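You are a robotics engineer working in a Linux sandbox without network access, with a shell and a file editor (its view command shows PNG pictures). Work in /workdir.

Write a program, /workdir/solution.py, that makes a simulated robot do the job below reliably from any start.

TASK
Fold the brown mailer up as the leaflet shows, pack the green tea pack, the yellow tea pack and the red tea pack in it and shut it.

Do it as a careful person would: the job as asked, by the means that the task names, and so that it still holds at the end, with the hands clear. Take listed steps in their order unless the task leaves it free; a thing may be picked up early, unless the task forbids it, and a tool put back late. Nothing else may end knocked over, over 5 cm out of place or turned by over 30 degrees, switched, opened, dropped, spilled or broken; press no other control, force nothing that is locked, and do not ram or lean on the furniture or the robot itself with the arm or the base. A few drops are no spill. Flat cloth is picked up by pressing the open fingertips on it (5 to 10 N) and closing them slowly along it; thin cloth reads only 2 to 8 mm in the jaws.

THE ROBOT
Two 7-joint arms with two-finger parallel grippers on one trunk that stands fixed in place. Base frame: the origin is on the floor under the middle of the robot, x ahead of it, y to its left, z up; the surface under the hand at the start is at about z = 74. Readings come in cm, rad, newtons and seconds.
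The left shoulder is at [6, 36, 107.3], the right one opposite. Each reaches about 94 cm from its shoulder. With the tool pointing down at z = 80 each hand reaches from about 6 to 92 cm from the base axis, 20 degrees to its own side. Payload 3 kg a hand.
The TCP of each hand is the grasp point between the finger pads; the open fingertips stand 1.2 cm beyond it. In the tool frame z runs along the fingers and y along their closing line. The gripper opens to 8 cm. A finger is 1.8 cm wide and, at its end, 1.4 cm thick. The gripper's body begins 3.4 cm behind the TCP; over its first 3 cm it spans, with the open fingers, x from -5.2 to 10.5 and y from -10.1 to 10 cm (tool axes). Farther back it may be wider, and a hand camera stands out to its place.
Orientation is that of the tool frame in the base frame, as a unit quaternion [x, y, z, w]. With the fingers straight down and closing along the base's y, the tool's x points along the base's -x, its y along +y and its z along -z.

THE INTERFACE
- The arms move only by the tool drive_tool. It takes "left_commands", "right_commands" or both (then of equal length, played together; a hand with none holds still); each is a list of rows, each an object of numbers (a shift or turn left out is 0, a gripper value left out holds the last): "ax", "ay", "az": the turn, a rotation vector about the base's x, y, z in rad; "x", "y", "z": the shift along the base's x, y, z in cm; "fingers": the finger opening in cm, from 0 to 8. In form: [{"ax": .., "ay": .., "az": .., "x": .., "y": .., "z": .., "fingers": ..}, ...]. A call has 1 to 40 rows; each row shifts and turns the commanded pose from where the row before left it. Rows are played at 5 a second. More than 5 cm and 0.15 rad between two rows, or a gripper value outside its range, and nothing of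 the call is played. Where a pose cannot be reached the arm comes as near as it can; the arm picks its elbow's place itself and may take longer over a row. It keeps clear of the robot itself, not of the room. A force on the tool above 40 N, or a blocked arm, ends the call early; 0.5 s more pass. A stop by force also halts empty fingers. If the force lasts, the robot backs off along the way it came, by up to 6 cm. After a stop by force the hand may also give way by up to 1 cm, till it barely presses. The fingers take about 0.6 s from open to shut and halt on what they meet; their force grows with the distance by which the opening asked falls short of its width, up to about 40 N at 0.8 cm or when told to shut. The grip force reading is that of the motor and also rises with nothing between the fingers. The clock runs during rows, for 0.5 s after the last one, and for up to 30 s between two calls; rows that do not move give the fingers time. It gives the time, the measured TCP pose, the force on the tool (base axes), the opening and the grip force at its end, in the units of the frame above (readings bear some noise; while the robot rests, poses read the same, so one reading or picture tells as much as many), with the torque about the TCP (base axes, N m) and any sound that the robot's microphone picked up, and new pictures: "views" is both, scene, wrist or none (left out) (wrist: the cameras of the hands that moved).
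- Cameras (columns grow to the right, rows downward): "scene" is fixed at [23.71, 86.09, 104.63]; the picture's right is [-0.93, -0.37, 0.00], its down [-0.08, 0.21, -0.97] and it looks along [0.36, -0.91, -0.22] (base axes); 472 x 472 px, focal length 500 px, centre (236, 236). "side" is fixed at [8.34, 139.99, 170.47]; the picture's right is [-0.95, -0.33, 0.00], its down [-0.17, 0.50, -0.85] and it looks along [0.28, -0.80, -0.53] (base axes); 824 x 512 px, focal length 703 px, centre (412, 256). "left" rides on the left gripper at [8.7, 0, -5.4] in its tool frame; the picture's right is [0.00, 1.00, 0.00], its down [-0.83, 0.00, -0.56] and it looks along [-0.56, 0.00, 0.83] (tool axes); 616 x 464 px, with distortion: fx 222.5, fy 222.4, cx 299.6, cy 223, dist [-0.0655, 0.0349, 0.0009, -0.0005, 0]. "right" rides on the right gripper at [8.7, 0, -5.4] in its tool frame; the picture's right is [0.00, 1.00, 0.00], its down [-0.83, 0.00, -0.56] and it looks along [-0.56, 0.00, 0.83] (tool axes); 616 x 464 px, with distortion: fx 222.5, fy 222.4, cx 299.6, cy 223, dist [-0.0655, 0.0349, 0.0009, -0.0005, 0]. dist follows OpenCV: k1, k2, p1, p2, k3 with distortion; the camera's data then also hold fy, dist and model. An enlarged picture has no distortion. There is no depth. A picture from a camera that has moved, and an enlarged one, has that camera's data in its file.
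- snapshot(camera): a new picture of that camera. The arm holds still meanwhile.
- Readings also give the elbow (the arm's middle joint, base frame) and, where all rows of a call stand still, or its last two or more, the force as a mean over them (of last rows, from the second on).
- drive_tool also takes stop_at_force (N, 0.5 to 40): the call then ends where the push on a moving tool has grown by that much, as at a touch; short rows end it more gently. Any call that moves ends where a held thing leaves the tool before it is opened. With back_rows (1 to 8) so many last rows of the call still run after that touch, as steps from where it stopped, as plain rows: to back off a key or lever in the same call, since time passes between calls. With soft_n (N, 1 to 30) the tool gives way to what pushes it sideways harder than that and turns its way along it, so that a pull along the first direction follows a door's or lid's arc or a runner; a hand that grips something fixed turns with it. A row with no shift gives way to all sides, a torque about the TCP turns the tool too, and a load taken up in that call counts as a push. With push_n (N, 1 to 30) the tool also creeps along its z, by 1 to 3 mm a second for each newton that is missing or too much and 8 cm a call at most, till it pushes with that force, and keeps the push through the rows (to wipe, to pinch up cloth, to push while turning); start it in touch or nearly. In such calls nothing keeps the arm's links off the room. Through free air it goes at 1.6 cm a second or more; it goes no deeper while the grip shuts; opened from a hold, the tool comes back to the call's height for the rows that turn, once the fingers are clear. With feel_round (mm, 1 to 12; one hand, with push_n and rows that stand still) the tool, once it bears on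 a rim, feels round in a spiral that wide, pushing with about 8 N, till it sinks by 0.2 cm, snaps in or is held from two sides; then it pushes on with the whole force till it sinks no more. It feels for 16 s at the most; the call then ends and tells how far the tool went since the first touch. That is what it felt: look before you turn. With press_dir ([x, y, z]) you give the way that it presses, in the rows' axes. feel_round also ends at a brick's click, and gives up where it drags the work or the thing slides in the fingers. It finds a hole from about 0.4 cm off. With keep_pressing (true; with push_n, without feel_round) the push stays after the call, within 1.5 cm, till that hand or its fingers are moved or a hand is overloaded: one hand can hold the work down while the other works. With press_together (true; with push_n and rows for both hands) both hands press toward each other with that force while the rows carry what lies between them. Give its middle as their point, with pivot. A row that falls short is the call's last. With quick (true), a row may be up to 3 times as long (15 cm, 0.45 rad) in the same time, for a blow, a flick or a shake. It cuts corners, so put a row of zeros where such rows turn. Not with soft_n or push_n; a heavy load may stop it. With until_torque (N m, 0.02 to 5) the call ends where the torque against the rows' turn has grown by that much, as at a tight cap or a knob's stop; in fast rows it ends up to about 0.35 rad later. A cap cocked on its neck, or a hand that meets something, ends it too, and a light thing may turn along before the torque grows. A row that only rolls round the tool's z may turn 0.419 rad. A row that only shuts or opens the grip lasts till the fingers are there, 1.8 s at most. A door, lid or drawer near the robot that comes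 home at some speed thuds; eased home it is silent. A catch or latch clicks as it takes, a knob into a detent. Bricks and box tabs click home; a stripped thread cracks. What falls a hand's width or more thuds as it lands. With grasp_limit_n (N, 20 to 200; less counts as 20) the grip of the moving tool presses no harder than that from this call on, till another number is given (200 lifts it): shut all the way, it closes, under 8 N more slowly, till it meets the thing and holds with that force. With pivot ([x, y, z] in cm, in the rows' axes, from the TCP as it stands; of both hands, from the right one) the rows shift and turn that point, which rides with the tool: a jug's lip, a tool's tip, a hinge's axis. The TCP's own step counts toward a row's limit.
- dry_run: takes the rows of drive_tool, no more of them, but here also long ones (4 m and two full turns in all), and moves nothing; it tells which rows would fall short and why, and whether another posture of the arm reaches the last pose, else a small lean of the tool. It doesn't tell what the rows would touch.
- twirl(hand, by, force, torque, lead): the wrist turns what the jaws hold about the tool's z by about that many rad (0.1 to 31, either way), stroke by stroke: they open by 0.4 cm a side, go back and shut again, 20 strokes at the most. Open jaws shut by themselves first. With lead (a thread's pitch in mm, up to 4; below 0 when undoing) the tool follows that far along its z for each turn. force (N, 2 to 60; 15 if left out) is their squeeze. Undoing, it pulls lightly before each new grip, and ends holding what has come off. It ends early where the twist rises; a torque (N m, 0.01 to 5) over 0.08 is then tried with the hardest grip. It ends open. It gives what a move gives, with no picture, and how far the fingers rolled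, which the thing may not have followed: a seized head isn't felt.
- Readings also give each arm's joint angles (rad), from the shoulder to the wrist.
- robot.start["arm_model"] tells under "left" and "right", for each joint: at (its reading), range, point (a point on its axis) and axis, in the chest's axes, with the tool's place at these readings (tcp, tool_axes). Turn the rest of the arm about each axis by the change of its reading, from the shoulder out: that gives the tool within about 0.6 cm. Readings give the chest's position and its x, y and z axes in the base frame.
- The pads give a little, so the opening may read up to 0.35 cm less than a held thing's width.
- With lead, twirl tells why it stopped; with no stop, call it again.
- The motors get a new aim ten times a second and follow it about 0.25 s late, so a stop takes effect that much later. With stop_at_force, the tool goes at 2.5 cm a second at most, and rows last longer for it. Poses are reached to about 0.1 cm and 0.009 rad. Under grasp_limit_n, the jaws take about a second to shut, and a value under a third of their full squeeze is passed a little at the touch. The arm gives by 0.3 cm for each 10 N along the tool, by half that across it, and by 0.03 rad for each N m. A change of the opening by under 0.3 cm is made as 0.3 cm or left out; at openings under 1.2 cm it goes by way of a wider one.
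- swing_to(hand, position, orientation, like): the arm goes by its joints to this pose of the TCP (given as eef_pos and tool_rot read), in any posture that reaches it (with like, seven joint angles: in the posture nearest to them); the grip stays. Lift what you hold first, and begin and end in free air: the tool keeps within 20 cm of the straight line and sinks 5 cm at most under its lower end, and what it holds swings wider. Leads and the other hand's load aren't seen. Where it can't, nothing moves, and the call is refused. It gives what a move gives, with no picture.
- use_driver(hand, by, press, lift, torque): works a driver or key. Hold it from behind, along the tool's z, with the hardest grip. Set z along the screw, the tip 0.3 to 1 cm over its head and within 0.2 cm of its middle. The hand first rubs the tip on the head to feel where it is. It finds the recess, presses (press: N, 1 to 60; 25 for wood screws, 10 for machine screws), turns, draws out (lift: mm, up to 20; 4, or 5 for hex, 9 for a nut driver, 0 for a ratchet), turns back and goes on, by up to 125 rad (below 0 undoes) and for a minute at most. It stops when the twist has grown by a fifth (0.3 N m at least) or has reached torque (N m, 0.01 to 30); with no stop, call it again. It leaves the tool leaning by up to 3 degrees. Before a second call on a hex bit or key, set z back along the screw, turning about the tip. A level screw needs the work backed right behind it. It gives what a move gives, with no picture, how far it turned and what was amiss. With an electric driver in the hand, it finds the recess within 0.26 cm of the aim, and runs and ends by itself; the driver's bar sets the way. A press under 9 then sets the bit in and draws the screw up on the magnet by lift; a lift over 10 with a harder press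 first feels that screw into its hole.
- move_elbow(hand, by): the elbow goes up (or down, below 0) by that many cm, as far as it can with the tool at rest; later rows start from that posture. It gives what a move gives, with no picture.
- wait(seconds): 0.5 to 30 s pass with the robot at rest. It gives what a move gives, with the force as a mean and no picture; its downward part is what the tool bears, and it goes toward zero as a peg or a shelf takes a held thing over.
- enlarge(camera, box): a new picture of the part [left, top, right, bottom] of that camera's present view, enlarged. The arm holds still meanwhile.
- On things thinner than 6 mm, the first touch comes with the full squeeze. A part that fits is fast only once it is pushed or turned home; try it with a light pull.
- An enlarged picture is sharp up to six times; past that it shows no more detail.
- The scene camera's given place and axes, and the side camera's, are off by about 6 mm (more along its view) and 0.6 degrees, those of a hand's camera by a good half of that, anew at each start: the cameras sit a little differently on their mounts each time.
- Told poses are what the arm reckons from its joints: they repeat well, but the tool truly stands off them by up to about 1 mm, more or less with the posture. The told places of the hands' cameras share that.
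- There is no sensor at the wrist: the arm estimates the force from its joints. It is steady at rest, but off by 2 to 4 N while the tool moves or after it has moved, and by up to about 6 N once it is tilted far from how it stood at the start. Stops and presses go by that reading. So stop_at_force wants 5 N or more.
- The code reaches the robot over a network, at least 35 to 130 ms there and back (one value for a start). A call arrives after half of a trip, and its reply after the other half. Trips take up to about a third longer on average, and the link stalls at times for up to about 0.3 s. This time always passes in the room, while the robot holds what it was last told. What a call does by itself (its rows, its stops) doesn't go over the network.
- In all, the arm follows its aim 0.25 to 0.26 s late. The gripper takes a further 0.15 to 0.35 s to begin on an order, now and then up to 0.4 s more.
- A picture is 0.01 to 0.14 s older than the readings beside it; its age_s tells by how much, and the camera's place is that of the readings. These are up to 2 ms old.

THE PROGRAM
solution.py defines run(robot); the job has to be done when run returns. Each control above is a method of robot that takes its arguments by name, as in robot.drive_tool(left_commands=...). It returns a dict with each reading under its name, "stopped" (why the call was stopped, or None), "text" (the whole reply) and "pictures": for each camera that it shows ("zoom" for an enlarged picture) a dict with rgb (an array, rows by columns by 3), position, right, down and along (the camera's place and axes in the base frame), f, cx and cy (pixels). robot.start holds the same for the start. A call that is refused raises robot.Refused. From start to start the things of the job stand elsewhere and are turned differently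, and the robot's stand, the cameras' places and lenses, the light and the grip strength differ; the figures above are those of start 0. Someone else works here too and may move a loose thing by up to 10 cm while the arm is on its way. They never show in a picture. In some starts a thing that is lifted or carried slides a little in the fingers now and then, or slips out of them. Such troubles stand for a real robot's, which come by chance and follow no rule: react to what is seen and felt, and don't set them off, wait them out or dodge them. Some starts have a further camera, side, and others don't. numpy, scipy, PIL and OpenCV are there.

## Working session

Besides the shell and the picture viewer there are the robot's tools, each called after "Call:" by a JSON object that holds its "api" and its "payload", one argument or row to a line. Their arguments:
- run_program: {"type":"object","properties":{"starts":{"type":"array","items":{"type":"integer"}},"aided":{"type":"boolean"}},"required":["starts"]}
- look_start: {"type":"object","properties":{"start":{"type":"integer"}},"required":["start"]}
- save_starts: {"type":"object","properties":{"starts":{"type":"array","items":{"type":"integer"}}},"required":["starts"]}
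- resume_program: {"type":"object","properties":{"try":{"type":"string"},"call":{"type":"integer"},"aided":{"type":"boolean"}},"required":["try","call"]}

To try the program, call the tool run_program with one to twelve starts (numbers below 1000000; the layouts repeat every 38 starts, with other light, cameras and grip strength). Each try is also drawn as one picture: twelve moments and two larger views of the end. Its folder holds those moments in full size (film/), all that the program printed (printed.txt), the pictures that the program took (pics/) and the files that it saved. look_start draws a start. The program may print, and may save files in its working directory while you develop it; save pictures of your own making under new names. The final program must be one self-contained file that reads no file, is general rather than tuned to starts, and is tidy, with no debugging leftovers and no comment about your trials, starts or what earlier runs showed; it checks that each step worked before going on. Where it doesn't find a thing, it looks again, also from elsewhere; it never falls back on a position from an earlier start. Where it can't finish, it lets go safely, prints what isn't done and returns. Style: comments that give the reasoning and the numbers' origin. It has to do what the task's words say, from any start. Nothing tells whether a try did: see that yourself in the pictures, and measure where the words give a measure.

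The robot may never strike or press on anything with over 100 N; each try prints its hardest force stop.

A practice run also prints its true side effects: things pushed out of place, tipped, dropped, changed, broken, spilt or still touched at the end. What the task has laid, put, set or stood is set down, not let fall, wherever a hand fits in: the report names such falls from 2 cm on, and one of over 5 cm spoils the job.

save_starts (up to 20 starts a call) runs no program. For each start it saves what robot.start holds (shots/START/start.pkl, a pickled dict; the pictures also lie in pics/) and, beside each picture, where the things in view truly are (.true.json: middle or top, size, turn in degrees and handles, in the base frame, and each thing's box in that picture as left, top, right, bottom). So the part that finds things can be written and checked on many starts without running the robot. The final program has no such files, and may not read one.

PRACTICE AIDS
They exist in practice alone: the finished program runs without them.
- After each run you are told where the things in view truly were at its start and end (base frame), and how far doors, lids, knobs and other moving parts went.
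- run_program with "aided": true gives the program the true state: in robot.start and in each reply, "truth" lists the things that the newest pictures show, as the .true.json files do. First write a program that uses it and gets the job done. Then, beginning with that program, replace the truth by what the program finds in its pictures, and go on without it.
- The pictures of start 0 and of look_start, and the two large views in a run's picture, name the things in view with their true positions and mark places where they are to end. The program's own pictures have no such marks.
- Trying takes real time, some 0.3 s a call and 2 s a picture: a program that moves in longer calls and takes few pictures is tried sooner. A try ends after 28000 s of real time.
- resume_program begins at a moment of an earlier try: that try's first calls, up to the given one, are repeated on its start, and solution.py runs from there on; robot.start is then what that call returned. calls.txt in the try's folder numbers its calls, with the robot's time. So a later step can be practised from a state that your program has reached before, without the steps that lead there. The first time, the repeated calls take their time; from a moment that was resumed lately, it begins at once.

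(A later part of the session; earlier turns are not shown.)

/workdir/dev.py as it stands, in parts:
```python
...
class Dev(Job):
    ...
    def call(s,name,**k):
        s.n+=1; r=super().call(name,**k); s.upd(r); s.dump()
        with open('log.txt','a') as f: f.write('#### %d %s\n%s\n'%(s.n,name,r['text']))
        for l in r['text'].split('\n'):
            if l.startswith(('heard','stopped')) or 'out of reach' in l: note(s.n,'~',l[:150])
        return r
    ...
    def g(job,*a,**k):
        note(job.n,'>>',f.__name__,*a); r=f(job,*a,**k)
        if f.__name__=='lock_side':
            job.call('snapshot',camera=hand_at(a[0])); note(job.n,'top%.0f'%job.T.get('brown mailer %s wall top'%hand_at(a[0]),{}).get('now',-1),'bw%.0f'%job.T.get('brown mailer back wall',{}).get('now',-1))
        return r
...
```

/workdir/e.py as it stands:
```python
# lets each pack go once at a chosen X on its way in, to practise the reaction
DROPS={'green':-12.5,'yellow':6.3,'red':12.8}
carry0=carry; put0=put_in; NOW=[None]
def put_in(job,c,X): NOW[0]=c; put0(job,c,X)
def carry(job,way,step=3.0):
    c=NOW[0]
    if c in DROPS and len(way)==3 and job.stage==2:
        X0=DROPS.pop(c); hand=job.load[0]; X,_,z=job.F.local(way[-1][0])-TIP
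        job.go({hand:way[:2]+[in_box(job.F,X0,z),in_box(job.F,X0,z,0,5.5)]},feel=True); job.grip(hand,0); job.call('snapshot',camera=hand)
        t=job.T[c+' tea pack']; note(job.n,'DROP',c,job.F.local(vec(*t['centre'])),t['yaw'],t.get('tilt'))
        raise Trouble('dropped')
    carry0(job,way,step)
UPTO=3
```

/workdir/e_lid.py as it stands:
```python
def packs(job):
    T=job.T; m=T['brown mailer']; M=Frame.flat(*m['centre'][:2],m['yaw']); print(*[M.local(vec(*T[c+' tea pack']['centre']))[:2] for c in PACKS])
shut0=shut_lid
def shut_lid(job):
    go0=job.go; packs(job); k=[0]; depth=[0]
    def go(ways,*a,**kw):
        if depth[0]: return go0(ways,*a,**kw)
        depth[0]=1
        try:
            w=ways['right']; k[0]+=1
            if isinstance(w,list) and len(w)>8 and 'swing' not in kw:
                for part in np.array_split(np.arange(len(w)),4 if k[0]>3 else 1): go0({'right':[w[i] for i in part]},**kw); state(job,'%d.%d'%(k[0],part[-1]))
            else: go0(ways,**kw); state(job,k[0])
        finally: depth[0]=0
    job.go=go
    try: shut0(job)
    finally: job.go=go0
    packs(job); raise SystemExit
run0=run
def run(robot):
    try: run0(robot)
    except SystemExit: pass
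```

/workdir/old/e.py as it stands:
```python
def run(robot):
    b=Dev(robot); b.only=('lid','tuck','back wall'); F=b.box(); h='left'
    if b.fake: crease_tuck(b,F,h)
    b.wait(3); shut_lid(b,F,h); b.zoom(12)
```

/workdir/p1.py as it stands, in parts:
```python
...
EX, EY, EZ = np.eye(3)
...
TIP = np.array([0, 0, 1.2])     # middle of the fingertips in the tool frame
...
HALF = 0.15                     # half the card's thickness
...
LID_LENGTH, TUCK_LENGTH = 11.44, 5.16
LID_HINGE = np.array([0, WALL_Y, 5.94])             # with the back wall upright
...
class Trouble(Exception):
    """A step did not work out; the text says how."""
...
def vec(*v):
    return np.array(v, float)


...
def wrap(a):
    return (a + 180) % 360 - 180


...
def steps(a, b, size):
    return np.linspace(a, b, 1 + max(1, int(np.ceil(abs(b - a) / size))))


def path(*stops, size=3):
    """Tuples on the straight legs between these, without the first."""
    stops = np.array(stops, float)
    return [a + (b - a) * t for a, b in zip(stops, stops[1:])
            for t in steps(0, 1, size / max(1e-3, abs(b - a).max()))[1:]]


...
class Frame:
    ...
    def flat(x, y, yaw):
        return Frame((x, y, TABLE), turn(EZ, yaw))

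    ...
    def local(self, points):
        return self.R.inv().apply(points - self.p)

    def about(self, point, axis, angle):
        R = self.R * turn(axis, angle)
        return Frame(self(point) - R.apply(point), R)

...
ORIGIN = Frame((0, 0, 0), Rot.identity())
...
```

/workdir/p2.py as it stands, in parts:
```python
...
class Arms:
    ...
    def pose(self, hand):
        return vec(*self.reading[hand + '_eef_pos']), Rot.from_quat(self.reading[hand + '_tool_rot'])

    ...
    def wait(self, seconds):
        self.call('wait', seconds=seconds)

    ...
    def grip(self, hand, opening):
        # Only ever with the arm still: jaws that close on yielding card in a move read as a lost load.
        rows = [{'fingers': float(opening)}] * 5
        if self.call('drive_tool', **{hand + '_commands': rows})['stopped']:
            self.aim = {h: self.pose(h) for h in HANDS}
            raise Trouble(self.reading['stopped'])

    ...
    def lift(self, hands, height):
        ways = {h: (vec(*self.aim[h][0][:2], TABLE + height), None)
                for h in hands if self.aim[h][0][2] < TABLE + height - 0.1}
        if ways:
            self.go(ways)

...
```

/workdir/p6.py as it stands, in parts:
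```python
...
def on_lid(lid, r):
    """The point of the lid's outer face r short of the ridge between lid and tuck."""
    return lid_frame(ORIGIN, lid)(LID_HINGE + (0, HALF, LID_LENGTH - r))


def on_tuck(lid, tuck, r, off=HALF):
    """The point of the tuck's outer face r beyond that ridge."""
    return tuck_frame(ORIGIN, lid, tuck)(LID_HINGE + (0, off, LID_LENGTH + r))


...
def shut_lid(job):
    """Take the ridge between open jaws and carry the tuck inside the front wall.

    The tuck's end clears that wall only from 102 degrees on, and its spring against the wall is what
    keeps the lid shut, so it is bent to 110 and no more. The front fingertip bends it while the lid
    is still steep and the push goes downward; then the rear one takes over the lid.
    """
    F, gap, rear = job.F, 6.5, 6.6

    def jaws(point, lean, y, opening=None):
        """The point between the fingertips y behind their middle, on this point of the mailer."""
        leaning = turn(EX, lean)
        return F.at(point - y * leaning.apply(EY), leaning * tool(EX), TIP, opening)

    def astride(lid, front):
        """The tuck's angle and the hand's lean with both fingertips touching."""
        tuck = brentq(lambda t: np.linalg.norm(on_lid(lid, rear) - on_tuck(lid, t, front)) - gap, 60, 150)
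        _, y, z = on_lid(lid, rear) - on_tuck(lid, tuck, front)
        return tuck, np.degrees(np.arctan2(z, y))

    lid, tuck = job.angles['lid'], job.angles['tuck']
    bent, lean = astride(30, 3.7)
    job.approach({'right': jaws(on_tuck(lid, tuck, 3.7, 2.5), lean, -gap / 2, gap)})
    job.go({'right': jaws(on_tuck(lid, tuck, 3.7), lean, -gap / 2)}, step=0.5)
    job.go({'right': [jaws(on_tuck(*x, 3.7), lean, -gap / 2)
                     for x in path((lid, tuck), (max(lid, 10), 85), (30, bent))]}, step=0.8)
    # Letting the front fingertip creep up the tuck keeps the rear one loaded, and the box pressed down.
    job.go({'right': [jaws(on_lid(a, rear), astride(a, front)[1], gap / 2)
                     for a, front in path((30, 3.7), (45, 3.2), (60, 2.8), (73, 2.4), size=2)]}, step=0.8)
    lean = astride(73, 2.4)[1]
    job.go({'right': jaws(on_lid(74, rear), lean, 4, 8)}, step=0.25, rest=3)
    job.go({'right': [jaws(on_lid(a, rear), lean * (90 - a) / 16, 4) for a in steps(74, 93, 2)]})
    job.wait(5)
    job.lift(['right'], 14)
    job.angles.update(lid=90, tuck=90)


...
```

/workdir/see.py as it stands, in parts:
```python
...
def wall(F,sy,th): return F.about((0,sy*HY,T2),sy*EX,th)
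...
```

View /workdir/m1.png

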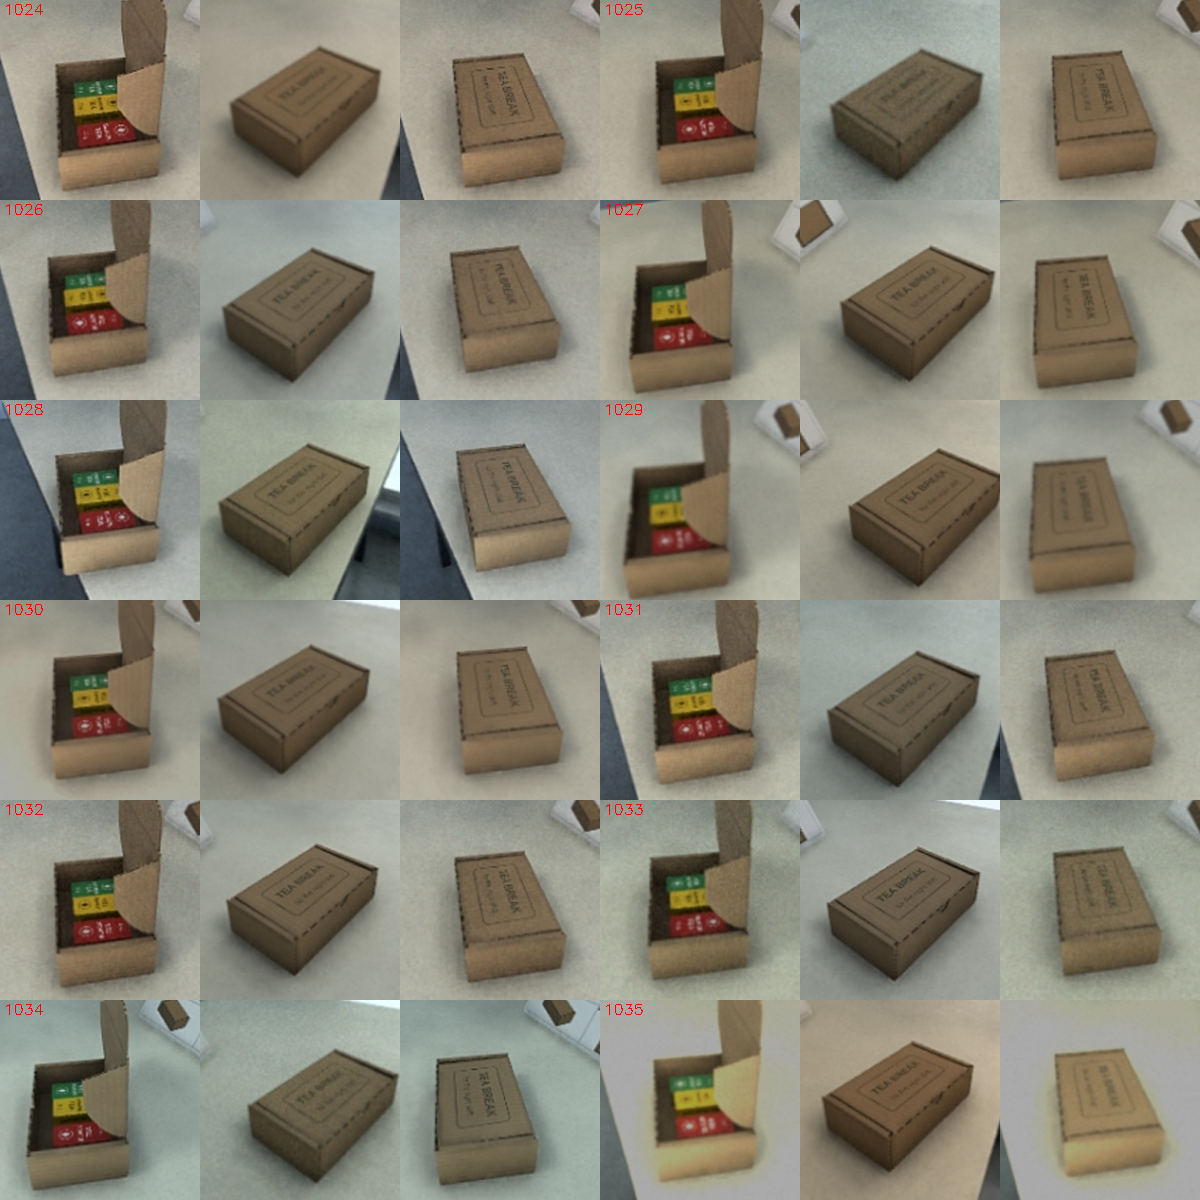

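```bash
cd /workdir && cat > e_st.py <<'E'
def state(job,tag):
    for c in ('right','left'): job.call('snapshot',camera=c)
    T=job.T; m=T['brown mailer']; M=Frame.flat(*m['centre'][:2],m['yaw']); g=lambda k:T.get('brown mailer '+k,{}).get('now',np.nan)
    L,K=g('lid'),g('tuck flap'); p,R=job.pose('right')
    print(tag,'lid %.1f tuck %.1f w %.0f/%.0f bw %.1f fw %.1f'%(L,K,g('left lid wing'),g('right lid wing'),g('back wall'),g('front wall')),'end',on_tuck(L,K,TUCK_LENGTH)[1:],'box',job.F.local(vec(*m['centre']))[:2],'%.0f'%wrap(m['yaw']-job.F.yaw),job.F.local(p+R.apply(TIP))[1:],job.F.R.inv().apply(job.reading['right_wrist_force']).round())
E
cat e_st.py e_lid.py > e.py; ./mk res 136_start1035 479 e.py
```

```text
(no output)
```

Call:
{"api": "resume_program", "payload": {
  "try": "136_start1035",
  "call": 479,
  "aided": true
}}

```text
start 1035: the program ran to its end; ended at 992 s after 63 calls; force stops 0; side effects: parcel flap is still touched; picture: runs/139_start1035/film.png
truly, at the start (base frame, cm): brown mailer middle [64.7, 7.1, 74.1], turned 121.0 degrees; green tea pack middle [68.8, 31.9, 75.5], turned 54.0 degrees; brown mailer inside top [64.4, 6.9, 74.3], turned 121.0 degrees; yellow tea pack middle [52.2, -28.6, 75.5], turned 71.0 degrees; red tea pack middle [69.4, -22.2, 75.5], turned -167.0 degrees; brown mailer right inner wall middle [54.8, 23.5, 74.1], turned to 0.0 degrees (shut 90.0, open 0.0); brown mailer right wall top middle [56.5, 20.8, 74.1], turned to 0.0 degrees (shut 90.0, open 0.0); brown mailer right front ear middle [65.9, 21.9, 74.1], turned to -0.0 degrees (shut 90.0, open 0.0); brown mailer left lid wing middle [55.2, -11.2, 74.1], turned to 0.0 degrees (shut 90.0, open 0.0); brown mailer right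 outer wall middle [58.1, 18.0, 74.1], turned to -0.0 degrees (shut 90.0, open 0.0); brown mailer tuck flap middle [42.7, -6.2, 74.1], turned to -0.0 degrees (shut 90.0, open 0.0); brown mailer left back ear middle [63.5, -7.8, 74.1], turned to 0.0 degrees (shut 90.0, open 0.0); brown mailer lid middle [49.8, -1.9, 74.1], turned to -0.0 degrees (shut 90.0, open 0.0); brown mailer right back ear middle [51.0, 13.0, 74.1], turned to 0.0 degrees (shut 90.0, open 0.0); brown mailer front wall middle [72.2, 11.6, 74.1], turned to 0.0 degrees (shut 90.0, open 0.0); brown mailer back wall middle [57.1, 2.5, 74.1], turned to -0.0 degrees (shut 90.0, open 0.0)
truly, at the end (base frame, cm): brown mailer middle [53.1, -1.0, 74.1], turned -106.0 degrees; green tea pack middle [54.7, 4.8, 75.8], turned 75.0 degrees; brown mailer inside top [53.4, -1.1, 74.3], turned -106.0 degrees; yellow tea pack middle [54.3, 0.6, 75.8], turned 74.0 degrees; red tea pack middle [52.4, -5.2, 75.8], turned 74.0 degrees; brown mailer tuck flap middle [48.9, 0.2, 87.4], turned to 71.7 degrees (shut 90.0, open 0.0); brown mailer lid middle [54.9, -1.5, 84.2], turned to 41.0 degrees (shut 90.0, open 0.0); brown mailer right lid wing middle [51.0, -9.3, 82.9], turned to 93.4 degrees (shut 90.0, open 0.0); brown mailer left lid wing middle [55.6, 7.3, 82.9], turned to 91.7 degrees (shut 90.0, open 0.0); brown mailer front wall middle [47.3, 0.6, 77.0], turned to 89.3 degrees (shut 90.0, open 0.0); brown mailer right wall top middle [50.5, -10.1, 80.0], turned to 89.7 degrees (shut 90.0, open 0.0); brown mailer left wall top middle [55.6, 8.2, 80.0], turned to 88.7 degrees (shut 90.0, open 0.0); brown mailer back wall middle [58.7, -2.5, 77.1], turned to 91.3 degrees (shut 90.0, open 0.0); brown mailer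 right inner wall middle [50.6, -9.8, 77.1], turned to 89.6 degrees (shut 90.0, open 0.0); brown mailer right outer wall middle [50.4, -10.5, 77.1], turned to 89.5 degrees (shut 90.0, open 0.0); brown mailer left outer wall middle [55.7, 8.5, 77.1], turned to 89.5 degrees (shut 90.0, open 0.0)
truly, parts that move: brown mailer right inner wall turns from 90 (shut) to 0 (open) degrees: 0 at the start, 0 to 89.6 on the way, 89.6 at the end; brown mailer right wall top turns from 90 (shut) to 0 (open) degrees: 0 at the start, 0 to 89.9 on the way, 89.7 at the end; brown mailer right front ear turns from 90 (shut) to 0 (open) degrees: -0 at the start, -0 to 89.5 on the way, 89.5 at the end; brown mailer left lid wing turns from 90 (shut) to 0 (open) degrees: 0 at the start, 0 to 91.7 on the way, 91.7 at the end; brown mailer right outer wall turns from 90 (shut) to 0 (open) degrees: -0 at the start, -0 to 89.5 on the way, 89.5 at the end; brown mailer tuck flap turns from 90 (shut) to 0 (open) degrees: -0 at the start, -0 to 119.6 on the way, 71.7 at the end; brown mailer left back ear turns from 90 (shut) to 0 (open) degrees: 0 at the start, 0 to 0 on the way, 0 at the end; brown mailer lid turns from 90 (shut) to 0 (open) degrees: -0 at the start, -0 to 63.6 on the way, 41 at the end
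[-5.89 -0.03] [-1.73  0.67] [4.17 0.29]
1 lid 1.4 tuck 55.5 w 92/93 bw 89.8 fw 90.1 end [ 1.39 20.32] box [-0.09 -0.2 ] 1 [ 2.5 31.9] [-1. -1.  1.]
2 lid 1.4 tuck 55.5 w 92/93 bw 89.8 fw 90.1 end [ 1.39 20.32] box [-0.09 -0.2 ] 1 [ 6.65 23.27] [-1. -3.  2.]
3 lid 1.4 tuck 55.5 w 92/93 bw 89.8 fw 90.1 end [ 1.39 20.32] box [-0.09 -0.2 ] 1 [ 6.73 20.09] [-1. -2.  0.]
4 lid 1.8 tuck 56.3 w 92/93 bw 89.8 fw 90.1 end [ 1.25 20.23] box [-0.09 -0.2 ] 1 [ 5.36 18.16] [ 0. -2. -0.]
5.4 lid 4.8 tuck 67.6 w 92/93 bw 90.2 fw 90.1 end [ 0.08 19.04] box [-0.09 -0.2 ] 1 [ 4.19 17.12] [ 1. -2.  2.]
5.9 lid 7.8 tuck 81.6 w 92/93 bw 90.8 fw 90.1 end [-0.8  17.48] box [-0.09 -0.2 ] 1 [ 3.25 15.97] [-1. -1.  2.]
5.14 lid 16.4 tuck 97.8 w 92/93 bw 91.3 fw 90.1 end [-2.09 14.94] box [-0.09 -0.2 ] 1 [ 1.69 14.02] [-1. -3.  6.]
5.19 lid 19.2 tuck 117.8 w 92/93 bw 91.3 fw 90.1 end [-1.48 13.07] box [-0.06 -0.7 ] 1 [ 0.63 11.76] [ 1. -2.  5.]
6.5 lid 28.3 tuck 117.3 w 92/93 bw 91.3 fw 90.1 end [-2.55 11.84] box [-0.06 -0.7 ] 1 [-0.26 10.97] [ 3. -3.  7.]
6.11 lid 38.4 tuck 118.2 w 92/93 bw 91.3 fw 90.1 end [-3.38 10.23] box [-0.06 -0.7 ] 1 [-0.99  9.95] [ 1. -0.  9.]
6.17 lid 49.4 tuck 119.2 w 92/93 bw 91.3 fw 90.1 end [-3.94  8.36] box [-0.06 -0.7 ] 1 [-1.5   8.74] [ 1. -1.  8.]
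6.22 lid 61.1 tuck 119.6 w 92/93 bw 91.3 fw 90.1 end [-4.19  6.31] box [-0.06 -0.7 ] 1 [-1.92  7.59] [ 1. -5. 10.]
7 lid 62.7 tuck 101.4 w 92/93 bw 91.3 fw 89.8 end [-5.81  6.27] box [-0.06 -0.7 ] -0 [-2.52  7.37] [ 1. -0.  7.]
8.2 lid 62.7 tuck 100.7 w 92/93 bw 91.3 fw 89.5 end [-5.87  6.28] box [-0.06 -0.7 ] -0 [-2.59  7.4 ] [ 4. -1. 14.]
8.5 lid 62.8 tuck 100.1 w 92/93 bw 91.3 fw 89.0 end [-5.93  6.28] box [-0.06 -0.7 ] -0 [-2.56  7.46] [ 5. -1. 21.]
8.8 lid 62.9 tuck 99.4 w 92/93 bw 91.3 fw 88.4 end [-5.99  6.28] box [-0.06 -0.7 ] -0 [-2.57  7.55] [ 7. -2. 28.]
8.10 lid 63.4 tuck 98.8 w 92/93 bw 90.8 fw 88.3 end [-6.04  6.2 ] box [-0.06 -0.7 ] -0 [-2.54  7.56] [10. -4. 34.]
9 lid 41.0 tuck 71.7 w 92/93 bw 91.3 fw 89.3 end [-6.41 12.72] box [ 0.05 -1.09] -0 [-3.03 12.82] [-1. -1. -0.]
[-6.02 -0.06] [-1.87  0.71] [4.23 0.48]
```

```bash
cd /workdir && python - <<'E'
s=open('p6.py').read()
old=s[s.index("    # Letting the front fingertip creep up"):s.index("    job.wait(5)\n    job.lift(['right'], 14)")]
new='''    # Letting the front fingertip creep up the tuck keeps the rear one loaded, and the box pressed down.
    # Under that load the lid lags by 7 degrees, and by 7 more for each cm that the box has slid. The tuck's
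    # end is inside from 63 on, so it is kept bent till the front fingertip is nearly down on the wall.
    job.go({'right': [jaws(on_lid(a, rear), astride(a, front)[1], gap / 2)
                     for a, front in path((30, 3.7), (45, 3.2), (60, 2.8), (73, 2.4), (82, 1.3), size=2)]}, step=0.8)
    lean = astride(82, 1.3)[1]
    job.go({'right': jaws(on_lid(82, rear), lean, 4, 8)}, step=0.25, rest=3)
    job.go({'right': [jaws(on_lid(a, rear), lean * (90 - a) / 8, 4) for a in steps(82, 93, 2)]})
'''
open('p6.py','w').write(s.replace(old,new))
E
cat > e_off.py <<'E'
shut1=shut_lid
def shut_lid(job):
    job.F=Frame(job.F((0,OFF,0)),job.F.R); shut1(job)
E
(cat e_st.py e_lid.py e_off.py; echo OFF=0) > e.py; ./mk res 136_start1035 479 e.py; ls runs | tail -50 | tr '\n' ' '
```

```text
124_start1002 124_start1003 124_start1004 124_start1005 124_start1006 124_start1007 124_start1008 124_start1009 124_start1010 124_start1011 125_start1008 125_start1010 125_start1011 126_start1010 127_start1010 128_start1010 129_start1010 130_start1010 131_start1010 132_start1010 133_start1012 133_start1013 133_start1014 133_start1015 133_start1016 133_start1017 133_start1018 133_start1019 133_start1020 133_start1021 133_start1022 133_start1023 134_start1022 135_start1024 135_start1025 135_start1026 135_start1027 135_start1028 135_start1029 135_start1030 135_start1031 135_start1032 135_start1033 135_start1034 135_start1035 136_start1029 136_start1035 137_start1035 138_start1035 139_start1035 
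```

Call:
{"api": "resume_program", "payload": {
  "try": "136_start1035",
  "call": 479,
  "aided": true
}}

```text
start 1035: the program ran to its end; ended at 991 s after 55 calls; force stops 0; side effects: none; picture: runs/140_start1035/film.png
truly, at the start (base frame, cm): brown mailer middle [64.7, 7.1, 74.1], turned 121.0 degrees; green tea pack middle [68.8, 31.9, 75.5], turned 54.0 degrees; brown mailer inside top [64.4, 6.9, 74.3], turned 121.0 degrees; yellow tea pack middle [52.2, -28.6, 75.5], turned 71.0 degrees; red tea pack middle [69.4, -22.2, 75.5], turned -167.0 degrees; brown mailer right inner wall middle [54.8, 23.5, 74.1], turned to 0.0 degrees (shut 90.0, open 0.0); brown mailer right wall top middle [56.5, 20.8, 74.1], turned to 0.0 degrees (shut 90.0, open 0.0); brown mailer right front ear middle [65.9, 21.9, 74.1], turned to -0.0 degrees (shut 90.0, open 0.0); brown mailer left lid wing middle [55.2, -11.2, 74.1], turned to 0.0 degrees (shut 90.0, open 0.0); brown mailer right outer wall middle [58.1, 18.0, 74.1], turned to -0.0 degrees (shut 90.0, open 0.0); brown mailer tuck flap middle [42.7, -6.2, 74.1], turned to -0.0 degrees (shut 90.0, open 0.0); brown mailer left back ear middle [63.5, -7.8, 74.1], turned to 0.0 degrees (shut 90.0, open 0.0); brown mailer lid middle [49.8, -1.9, 74.1], turned to -0.0 degrees (shut 90.0, open 0.0); brown mailer right back ear middle [51.0, 13.0, 74.1], turned to 0.0 degrees (shut 90.0, open 0.0); brown mailer front wall middle [72.2, 11.6, 74.1], turned to 0.0 degrees (shut 90.0, open 0.0); brown mailer back wall middle [57.1, 2.5, 74.1], turned to -0.0 degrees (shut 90.0, open 0.0)
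truly, at the end (base frame, cm): brown mailer middle [53.2, -1.0, 74.1], turned -106.0 degrees; green tea pack middle [54.8, 4.8, 75.8], turned 75.0 degrees; yellow tea pack middle [54.5, 0.6, 75.8], turned 74.0 degrees; red tea pack middle [52.5, -5.1, 75.8], turned 74.0 degrees; brown mailer lid middle [53.3, -1.0, 79.8], turned to 90.3 degrees (shut 90.0, open 0.0); brown mailer tuck flap middle [47.8, 0.6, 77.1], turned to 89.3 degrees (shut 90.0, open 0.0); brown mailer front wall middle [47.5, 0.6, 77.0], turned to 89.2 degrees (shut 90.0, open 0.0); brown mailer right wall top middle [50.7, -10.1, 80.0], turned to 89.8 degrees (shut 90.0, open 0.0); brown mailer left wall top middle [55.8, 8.2, 80.0], turned to 88.7 degrees (shut 90.0, open 0.0); brown mailer back wall middle [58.9, -2.5, 77.1], turned to 91.2 degrees (shut 90.0, open 0.0); brown mailer right lid wing middle [50.9, -9.2, 77.7], turned to 93.4 degrees (shut 90.0, open 0.0); brown mailer left lid wing middle [55.5, 7.4, 77.7], turned to 91.7 degrees (shut 90.0, open 0.0); brown mailer right inner wall middle [50.8, -9.8, 77.1], turned to 89.5 degrees (shut 90.0, open 0.0); brown mailer left inner wall middle [55.7, 7.8, 77.1], turned to 90.6 degrees (shut 90.0, open 0.0); brown mailer right outer wall middle [50.6, -10.5, 77.1], turned to 89.5 degrees (shut 90.0, open 0.0); brown mailer left outer wall middle [55.9, 8.5, 77.1], turned to 89.5 degrees (shut 90.0, open 0.0)
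truly, parts that move: brown mailer right inner wall turns from 90 (shut) to 0 (open) degrees: 0 at the start, 0 to 89.5 on the way, 89.5 at the end; brown mailer right wall top turns from 90 (shut) to 0 (open) degrees: 0 at the start, 0 to 89.9 on the way, 89.8 at the end; brown mailer right front ear turns from 90 (shut) to 0 (open) degrees: -0 at the start, -0 to 89.5 on the way, 89.5 at the end; brown mailer left lid wing turns from 90 (shut) to 0 (open) degrees: 0 at the start, 0 to 91.7 on the way, 91.7 at the end; brown mailer right outer wall turns from 90 (shut) to 0 (open) degrees: -0 at the start, -0 to 89.5 on the way, 89.5 at the end; brown mailer tuck flap turns from 90 (shut) to 0 (open) degrees: -0 at the start, -0 to 121.2 on the way, 89.3 at the end; brown mailer left back ear turns from 90 (shut) to 0 (open) degrees: 0 at the start, 0 to 0 on the way, 0 at the end; brown mailer lid turns from 90 (shut) to 0 (open) degrees: -0 at the start, -0 to 90.3 on the way, 90.3 at the end
[-5.89 -0.03] [-1.73  0.67] [4.17 0.29]
1 lid 1.4 tuck 55.5 w 92/93 bw 89.8 fw 90.1 end [ 1.39 20.32] box [-0.1 -0.2] 1 [ 2.63 31.91] [-1. -1.  0.]
2 lid 1.4 tuck 55.5 w 92/93 bw 89.8 fw 90.1 end [ 1.39 20.32] box [-0.1 -0.2] 1 [ 6.69 23.3 ] [-1. -3.  2.]
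3 lid 1.4 tuck 55.5 w 92/93 bw 89.8 fw 90.1 end [ 1.39 20.32] box [-0.1 -0.2] 1 [ 6.67 20.05] [-2. -2.  1.]
4 lid 1.6 tuck 57.0 w 92/93 bw 89.8 fw 90.1 end [ 1.26 20.19] box [-0.1 -0.2] 1 [ 5.43 18.15] [-0. -3.  1.]
5.4 lid 4.9 tuck 67.3 w 92/93 bw 90.3 fw 90.1 end [ 0.07 19.06] box [-0.1 -0.2] 1 [ 4.15 17.15] [ 1. -2.  2.]
5.9 lid 7.7 tuck 82.4 w 92/93 bw 90.7 fw 90.1 end [-0.78 17.42] box [-0.1 -0.2] 1 [ 3.23 15.95] [ 1. -1.  3.]
5.14 lid 15.5 tuck 98.1 w 92/93 bw 91.3 fw 90.1 end [-1.94 15.04] box [-0.1 -0.2] 1 [ 1.69 14.  ] [ 1. -3.  5.]
5.19 lid 22.1 tuck 114.7 w 92/93 bw 91.3 fw 90.1 end [-2.04 12.88] box [-0.07 -0.29] 1 [ 0.67 11.81] [ 0. -0.  4.]
6.6 lid 30.2 tuck 119.6 w 92/93 bw 91.3 fw 90.1 end [-2.57 11.44] box [-0.07 -1.02] 1 [-0.48 10.75] [ 2. -3.  4.]
6.13 lid 42.5 tuck 120.3 w 92/93 bw 91.3 fw 90.1 end [-3.49  9.49] box [-0.1  -0.92] 1 [-1.28  9.42] [-1.  0.  6.]
6.20 lid 55.2 tuck 121.1 w 92/93 bw 91.3 fw 90.1 end [-3.97  7.33] box [-0.1  -0.92] 1 [-1.8   8.07] [ 1. -2.  7.]
6.27 lid 67.1 tuck 121.0 w 92/93 bw 90.4 fw 90.1 end [-4.05  5.26] box [-0.13 -0.83] 1 [-1.96  7.24] [ 4. -5. 18.]
7 lid 74.8 tuck 101.1 w 92/93 bw 91.3 fw 89.8 end [-5.65  3.8 ] box [-0.01 -0.9 ] -0 [-2.68  6.54] [-0.  1.  6.]
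8 lid 86.0 tuck 93.4 w 92/93 bw 91.2 fw 89.4 end [-5.71  1.58] box [ 0.02 -0.99] -0 [-2.84  6.28] [ 1. -3. 11.]
9 lid 90.3 tuck 89.3 w 92/93 bw 91.2 fw 89.2 end [-5.72  0.72] box [ 0.02 -0.99] -0 [-2.88 12.65] [ 0. -1. -0.]
[-6.02 -0.06] [-1.9   0.81] [4.13 0.46]
```

```bash
cd /workdir && grep -n -B12 'shut_lid' runs/136_start1029/notes.txt | tail -14; grep -B12 -m1 'shut_lid' runs/136_start1035/notes.txt | tail -14
```

```text
163-425 moved red tea pack [46.6, -4.5, 75.8] [49.0, -5.1, 75.8] 74.0 0
164-437 locate q0.82 [50.27 -1.34] -106.6 off [-0.18 -0.23] 0.6 lid=2 LFE=90 LLW=95 LWT=89 RBE=90 RFE=90 RIW=90 RLW=94 ROW=90 RWT=90 TF=17
165-437 measure ('wing', 1) 100
166-437 measure ('wing', -1) 100
167-437 measure tuck 24
168-437 >> crease_tuck
169-440 confirm 0.98
170-442 confirm 0.91
171-453 locate q0.86 [50.83 -1.5 ] -105.2 off [-0.16 -0.18] 0.2 lid=2 LFE=90 LLW=95 LWT=89 L=2 RBE=90 RFE=90 RIW=90 RLW=94 ROW=90 RWT=90 TF=54
172-453 measure ('wing', 1) 100
173-453 measure ('wing', -1) 100
174-453 measure tuck 54
175:453 >> shut_lid
468 measure ('wing', 1) 96
468 measure ('wing', -1) 92
468 measure tuck 24
468 >> crease_tuck
471 confirm 0.98
473 confirm 0.98
481 drift l [0.03 0.21 0.06]
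484 measure lid 3
484 locate q0.89 [54.17 -1.27] -105.9 off [-0.11 -0.21] 0.9 lid=2 LFE=90 LLW=92 LWT=89 RBE=90 RFE=90 RIW=89 RLW=93 ROW=90 RWT=90 TF=56
484 measure ('wing', 1) 100
484 measure ('wing', -1) 96
484 measure tuck 54
484 >> shut_lid
```

```bash
cd /workdir && (cat e_st.py e_lid.py e_off.py; echo OFF=-0.55) > e.py; ./mk res 136_start1029 448 e.py
```

```text
(no output)
```

Call:
{"api": "resume_program", "payload": {
  "try": "136_start1029",
  "call": 448,
  "aided": true
}}

```text
start 1029: the program ran to its end; ended at 921 s after 54 calls; force stops 0; side effects: none; picture: runs/141_start1029/film.png
truly, at the start (base frame, cm): brown mailer middle [47.5, 0.8, 74.1], turned -92.0 degrees; green tea pack middle [53.7, 28.7, 75.5], turned -91.0 degrees; brown mailer inside top [47.9, 0.8, 74.3], turned -92.0 degrees; yellow tea pack middle [42.1, -27.5, 75.5], turned 102.0 degrees; red tea pack middle [55.7, -27.3, 75.5], turned -172.0 degrees; brown mailer left lid wing middle [65.5, 11.0, 74.1], turned to 0.0 degrees (shut 90.0, open 0.0); brown mailer left back ear middle [56.6, 12.6, 74.1], turned to 0.0 degrees (shut 90.0, open 0.0); leaflet middle [87.5, 6.8, 87.3], turned -92.0 degrees; brown mailer right inner wall middle [46.7, -18.3, 74.1], turned to 0.0 degrees (shut 90.0, open 0.0); brown mailer lid middle [64.9, 0.1, 74.1], turned to -0.0 degrees (shut 90.0, open 0.0); brown mailer right wall top middle [46.9, -15.2, 74.1], turned to 0.0 degrees (shut 90.0, open 0.0); brown mailer tuck flap middle [73.2, -0.2, 74.1], turned to -0.0 degrees (shut 90.0, open 0.0); brown mailer right back ear middle [55.7, -11.6, 74.1], turned to 0.0 degrees (shut 90.0, open 0.0); brown mailer back wall middle [56.3, 0.5, 74.1], turned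 to -0.0 degrees (shut 90.0, open 0.0); brown mailer right outer wall middle [47.0, -11.9, 74.1], turned to -0.0 degrees (shut 90.0, open 0.0); brown mailer left wall top middle [48.1, 16.8, 74.1], turned to 0.0 degrees (shut 90.0, open 0.0)
truly, at the end (base frame, cm): brown mailer middle [50.4, -1.3, 74.1], turned -105.0 degrees; green tea pack middle [51.7, 4.4, 75.8], turned -106.0 degrees; brown mailer inside top [50.8, -1.4, 74.3], turned -105.0 degrees; yellow tea pack middle [50.8, 0.4, 75.8], turned 74.0 degrees; red tea pack middle [49.0, -5.4, 75.8], turned 74.0 degrees; brown mailer tuck flap middle [44.6, 0.2, 86.0], turned to 51.2 degrees (shut 90.0, open 0.0); brown mailer lid middle [51.5, -1.6, 83.3], turned to 52.6 degrees (shut 90.0, open 0.0); brown mailer right lid wing middle [47.9, -9.5, 81.7], turned to 94.2 degrees (shut 90.0, open 0.0); brown mailer left lid wing middle [52.4, 7.0, 81.7], turned to 94.6 degrees (shut 90.0, open 0.0); brown mailer front wall middle [44.7, 0.2, 77.0], turned to 90.5 degrees (shut 90.0, open 0.0); brown mailer right wall top middle [47.9, -10.5, 80.0], turned to 89.3 degrees (shut 90.0, open 0.0); brown mailer left wall top middle [52.9, 7.9, 80.0], turned to 88.7 degrees (shut 90.0, open 0.0); brown mailer back wall middle [56.0, -2.9, 77.1], turned to 91.3 degrees (shut 90.0, open 0.0); brown mailer right inner wall middle [48.0, -10.1, 77.1], turned to 90.0 degrees (shut 90.0, open 0.0); brown mailer right front ear middle [44.7, -9.6, 76.9], turned to 89.5 degrees (shut 90.0, open 0.0); brown mailer left inner wall middle [52.8, 7.5, 77.1], turned to 90.6 degrees (shut 90.0, open 0.0)
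truly, parts that move: brown mailer left lid wing turns from 90 (shut) to 0 (open) degrees: 0 at the start, 0 to 161.3 on the way, 94.6 at the end; brown mailer left back ear turns from 90 (shut) to 0 (open) degrees: 0 at the start, 0 to 158.1 on the way, 89.5 at the end; brown mailer right inner wall turns from 90 (shut) to 0 (open) degrees: 0 at the start, 0 to 111.3 on the way, 90 at the end; brown mailer lid turns from 90 (shut) to 0 (open) degrees: -0 at the start, -2 to 85.8 on the way, 52.6 at the end; brown mailer right wall top turns from 90 (shut) to 0 (open) degrees: 0 at the start, 0 to 91 on the way, 89.3 at the end; brown mailer tuck flap turns from 90 (shut) to 0 (open) degrees: -0 at the start, -0.2 to 106.1 on the way, 51.2 at the end; brown mailer right back ear turns from 90 (shut) to 0 (open) degrees: 0 at the start, 0 to 157 on the way, 89.5 at the end; brown mailer back wall turns from 90 (shut) to 0 (open) degrees: -0 at the start, -0 to 91.3 on the way, 91.3 at the end
[-5.82 -0.32] [-1.75 -0.05] [ 4.32 -0.29]
1 lid 1.6 tuck 54.1 w 95/94 bw nan fw 90.1 end [ 1.41 20.41] box [-0.16  0.37] 0 [ 5.89 31.91] [ 2.  0. -1.]
2 lid 1.6 tuck 54.1 w 95/94 bw 89.9 fw 90.1 end [ 1.41 20.41] box [-0.16  0.37] 0 [ 6.59 23.33] [ 2.  0. -0.]
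3 lid 1.6 tuck 54.1 w 95/94 bw 89.9 fw 90.1 end [ 1.41 20.41] box [-0.16  0.37] 0 [ 6.58 20.12] [1. 0. 0.]
4 lid 2.1 tuck 59.1 w 95/94 bw 89.9 fw 90.1 end [ 1.04 19.99] box [-0.16  0.37] 0 [ 5.26 18.16] [ 0. -1.  1.]
5.4 lid 5.2 tuck 69.9 w 95/94 bw 90.3 fw 90.1 end [-0.07 18.8 ] box [-0.16  0.37] 0 [ 4.09 17.13] [ 1. -0.  0.]
5.9 lid 8.1 tuck 81.9 w 95/94 bw 90.8 fw 90.1 end [-0.86 17.42] box [-0.16  0.37] 0 [ 3.21 15.94] [ 3. -1.  2.]
5.14 lid 17.0 tuck 95.1 w 95/94 bw 91.3 fw 90.1 end [-2.27 15.08] box [-0.16  0.37] 0 [ 1.61 13.93] [1. 1. 3.]
5.19 lid 27.2 tuck 106.1 w 95/94 bw 91.3 fw 90.1 end [-3.18 12.69] box [-0.16  0.37] 0 [ 0.75 12.05] [ 2.  1. 10.]
6.6 lid 40.1 tuck 104.7 w 95/94 bw 91.3 fw 90.1 end [-4.56 10.56] box [-0.16  0.37] 0 [-0.38 10.86] [ 1. -1.  9.]
6.13 lid 53.5 tuck 102.2 w 95/94 bw 91.3 fw 90.1 end [-5.55  8.1 ] box [-0.16  0.37] 0 [-1.33  9.45] [ 1. -1.  8.]
6.20 lid 62.6 tuck 101.6 w 95/94 bw 91.3 fw 90.1 end [-5.8   6.28] box [-0.16  0.37] 0 [-1.81  8.21] [ 1. -0. 13.]
6.27 lid 62.6 tuck 102.2 w 95/94 bw 91.3 fw 90.5 end [-5.74  6.26] box [-0.16  0.37] 0 [-1.85  7.99] [ 5.  3. 32.]
7 lid 79.6 tuck 60.1 w 95/94 bw 91.3 fw 89.4 end [-8.79  4.17] box [-0.14  0.27] 0 [-2.85  6.58] [-1.  2.  4.]
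8 lid 85.6 tuck 51.1 w 95/94 bw 91.3 fw 90.2 end [-9.14  3.17] box [-0.14  0.27] 0 [-2.99  6.43] [ 2. -0. 13.]
9 lid 52.6 tuck 51.2 w 95/94 bw 91.3 fw 90.5 end [-8.22 11.8 ] box [-0.08  0.08] 0 [-3.01 12.79] [1. 0. 1.]
[-5.84 -0.22] [-1.75 -0.05] [ 4.32 -0.29]
```

```bash
cd /workdir && python - <<'E'
s=open('p6.py').read()
old=s[s.index("    # Letting the front fingertip creep up"):s.index("    lean = astride(82, 1.3)[1]")]
new='''    # Letting the front fingertip creep up the tuck keeps the rear one loaded, and the box pressed down.
    # Under that load the lid lags by 7 degrees, and by more if the box has slid. The tuck's end passes
    # the wall's top at 63, so it is kept bent till the front fingertip is nearly down there too.
    way = [jaws(on_lid(a, rear), astride(a, front)[1], gap / 2)
           for a, front in path((30, 3.7), (45, 3.2), (60, 2.8), (73, 2.4), (82, 1.3), size=2)]
    job.go({'right': way[:16]}, step=0.8)
    for squeeze in (0.6, 1.2, 1.8):
        job.go({'right': way[16:]}, step=0.8, feel=True, stop_at_force=15)
        if job.pose('right')[0][2] < way[-1][0][2] + 1.1:      # on the wall's top it ends 1.5 cm short
            break
        job.go({'right': way[15]}, step=0.4)
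        job.grip('right', gap - squeeze)
    else:
        raise Trouble('the tuck does not go in behind the front wall')
'''
s=s.replace(old,new).replace("F, gap, rear = job.F, 6.5, 6.6","F, gap, rear = job.F, 6.4, 6.6").replace("so it is bent to 110 and no more","so it is bent to 112 and no more")
open('p6.py','w').write(s)
E
sed -i "s/if isinstance(w,list) and len(w)>8 and 'swing' not in kw:/if isinstance(w,list) and len(w)>14 and 'swing' not in kw:/; s/4 if k\[0\]>3 else 1/2 if k[0]>3 else 1/; s/else: go0(ways,\*\*kw); state(job,k\[0\])/else: r=go0(ways,**kw); k[0]>4 and state(job,k[0]); return r/" e_lid.py
(cat e_st.py e_lid.py e_off.py; echo OFF=-0.9) > e.py; ./mk res 136_start1029 448 e.py; python - <<'E'
exec(open('p1.py').read())
import numpy as np
def lid_frame(F, lid): return F.about(LID_HINGE, EX, lid)
def tuck_frame(F, lid, tuck): return lid_frame(F, lid).about(LID_HINGE + LID_LENGTH * EZ, EX, tuck)
def on_lid(lid, r): return lid_frame(ORIGIN, lid)(LID_HINGE + (0, HALF, LID_LENGTH - r))
def on_tuck(lid, tuck, r, off=HALF): return tuck_frame(ORIGIN, lid, tuck)(LID_HINGE + (0, off, LID_LENGTH + r))
for gap in (6.5,6.4):
  for i,(a,f) in enumerate(path((30, 3.7), (45, 3.2), (60, 2.8), (73, 2.4), (82, 1.3), size=2)):
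    t=brentq(lambda t: np.linalg.norm(on_lid(a, 6.6) - on_tuck(a, t, f)) - gap, 60, 150)
    if i%4==3: print(gap,i,round(a),round(f,1),round(t,1),on_lid(a,6.6)[1:].round(2),on_tuck(a,t,f)[1:].round(2))
E
```

```text
6.5 3 38 3.4 110.7 [3.08 9.87] [-3.   12.16]
6.5 7 45 3.2 109.9 [2.59 9.47] [-3.67 11.2 ]
6.5 11 52 3.0 109.3 [2.16 9.01] [-4.25 10.1 ]
6.5 15 60 2.8 108.7 [1.79 8.49] [-4.69  8.94]
6.5 19 67 2.6 108.2 [1.5  7.94] [-5.    7.78]
6.5 23 75 2.2 107.5 [1.28 7.35] [-5.19  6.76]
6.5 27 82 1.3 108.0 [1.14 6.76] [-5.34  6.23]
6.4 3 38 3.4 112.4 [3.08 9.87] [-2.91 12.11]
6.4 7 45 3.2 111.7 [2.59 9.47] [-3.58 11.15]
6.4 11 52 3.0 111.2 [2.16 9.01] [-4.15 10.07]
6.4 15 60 2.8 110.8 [1.79 8.49] [-4.59  8.92]
6.4 19 67 2.6 110.4 [1.5  7.94] [-4.9   7.77]
6.4 23 75 2.2 110.1 [1.28 7.35] [-5.09  6.75]
6.4 27 82 1.3 112.4 [1.14 6.76] [-5.24  6.24]
```

Call:
{"api": "resume_program", "payload": {
  "try": "136_start1029",
  "call": 448,
  "aided": true
}}

```text
start 1029: the program ran to its end; ended at 975 s after 56 calls; force stops 0; side effects: none; picture: runs/142_start1029/film.png
truly, at the start (base frame, cm): brown mailer middle [47.5, 0.8, 74.1], turned -92.0 degrees; green tea pack middle [53.7, 28.7, 75.5], turned -91.0 degrees; brown mailer inside top [47.9, 0.8, 74.3], turned -92.0 degrees; yellow tea pack middle [42.1, -27.5, 75.5], turned 102.0 degrees; red tea pack middle [55.7, -27.3, 75.5], turned -172.0 degrees; brown mailer left lid wing middle [65.5, 11.0, 74.1], turned to 0.0 degrees (shut 90.0, open 0.0); brown mailer left back ear middle [56.6, 12.6, 74.1], turned to 0.0 degrees (shut 90.0, open 0.0); leaflet middle [87.5, 6.8, 87.3], turned -92.0 degrees; brown mailer right inner wall middle [46.7, -18.3, 74.1], turned to 0.0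 degrees (shut 90.0, open 0.0); brown mailer lid middle [64.9, 0.1, 74.1], turned to -0.0 degrees (shut 90.0, open 0.0); brown mailer right wall top middle [46.9, -15.2, 74.1], turned to 0.0 degrees (shut 90.0, open 0.0); brown mailer tuck flap middle [73.2, -0.2, 74.1], turned to -0.0 degrees (shut 90.0, open 0.0); brown mailer right back ear middle [55.7, -11.6, 74.1], turned to 0.0 degrees (shut 90.0, open 0.0); brown mailer back wall middle [56.3, 0.5, 74.1], turned to -0.0 degrees (shut 90.0, open 0.0); brown mailer right outer wall middle [47.0, -11.9, 74.1], turned to -0.0 degrees (shut 90.0, open 0.0); brown mailer left wall top middle [48.1, 16.8, 74.1], turned to 0.0 degrees (shut 90.0, open 0.0)
truly, at the end (base frame, cm): brown mailer middle [50.7, -1.3, 74.1], turned -105.0 degrees; green tea pack middle [51.9, 4.4, 75.8], turned -105.0 degrees; brown mailer inside top [51.1, -1.4, 74.3], turned -105.0 degrees; yellow tea pack middle [51.1, 0.4, 75.8], turned 75.0 degrees; red tea pack middle [49.3, -5.4, 75.8], turned 75.0 degrees; brown mailer right lid wing middle [52.0, -10.5, 85.8], turned to 94.2 degrees (shut 90.0, open 0.0); brown mailer tuck flap middle [54.0, -2.2, 92.9], turned to 54.1 degrees (shut 90.0, open 0.0); brown mailer left lid wing middle [56.4, 6.0, 85.8], turned to 94.6 degrees (shut 90.0, open 0.0); brown mailer right wall top middle [48.2, -10.5, 80.0], turned to 89.6 degrees (shut 90.0, open 0.0); brown mailer left wall top middle [53.1, 7.9, 80.0], turned to 88.9 degrees (shut 90.0, open 0.0); brown mailer lid middle [56.2, -2.8, 85.7], turned to 1.6 degrees (shut 90.0, open 0.0); brown mailer right outer wall middle [48.1, -10.9, 77.1], turned to 89.5 degrees (shut 90.0, open 0.0); brown mailer right inner wall middle [48.3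, -10.2, 77.1], turned to 89.7 degrees (shut 90.0, open 0.0); brown mailer left front ear middle [50.0, 8.7, 76.9], turned to 89.5 degrees (shut 90.0, open 0.0); brown mailer left outer wall middle [53.2, 8.2, 77.1], turned to 89.5 degrees (shut 90.0, open 0.0); brown mailer left inner wall middle [53.0, 7.5, 77.1], turned to 90.4 degrees (shut 90.0, open 0.0)
truly, parts that move: brown mailer left lid wing turns from 90 (shut) to 0 (open) degrees: 0 at the start, 0 to 94.6 on the way, 94.6 at the end; brown mailer left back ear turns from 90 (shut) to 0 (open) degrees: 0 at the start, 0 to 0 on the way, 0 at the end; brown mailer right inner wall turns from 90 (shut) to 0 (open) degrees: 0 at the start, 0 to 89.7 on the way, 89.7 at the end; brown mailer lid turns from 90 (shut) to 0 (open) degrees: -0 at the start, -0 to 1.6 on the way, 1.6 at the end; brown mailer right wall top turns from 90 (shut) to 0 (open) degrees: 0 at the start, 0 to 89.6 on the way, 89.6 at the end; brown mailer tuck flap turns from 90 (shut) to 0 (open) degrees: -0 at the start, -0 to 54.1 on the way, 54.1 at the end; brown mailer right back ear turns from 90 (shut) to 0 (open) degrees: 0 at the start, 0 to 0 on the way, 0 at the end; brown mailer back wall turns from 90 (shut) to 0 (open) degrees: -0 at the start, -0 to 89.9 on the way, 89.9 at the end
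[-5.82 -0.32] [-1.75 -0.05] [ 4.32 -0.29]
Trying again, as the mailer is not where it was.
[-5.82 -0.32] [-1.75 -0.05] [ 4.32 -0.29]
Trying again, as the mailer is not where it was.
[-5.82 -0.32] [-1.75 -0.05] [ 4.32 -0.29]
Trying again, as the mailer is not where it was.
[-5.82 -0.32] [-1.75 -0.05] [ 4.32 -0.29]
Trying again, as the mailer is not where it was.
[-5.82 -0.32] [-1.75 -0.05] [ 4.32 -0.29]
Trying again, as the mailer is not where it was.
Trying again, as the lid does not go shut.
STOP 504 shutting the lid the lid does not go shut
```

```bash
cd /workdir && sed -i 's/job.F=Frame(job.F((0,OFF,0)),job.F.R); shut1(job)/job.F=Frame(job.F((0,OFF,0)),job.F.R); job.confirm=lambda h: None; shut1(job)/' e_off.py; (cat e_st.py e_lid.py e_off.py; echo OFF=-0.9) > e.py; ./mk res 136_start1029 448 e.py
```

```text
(no output)
```

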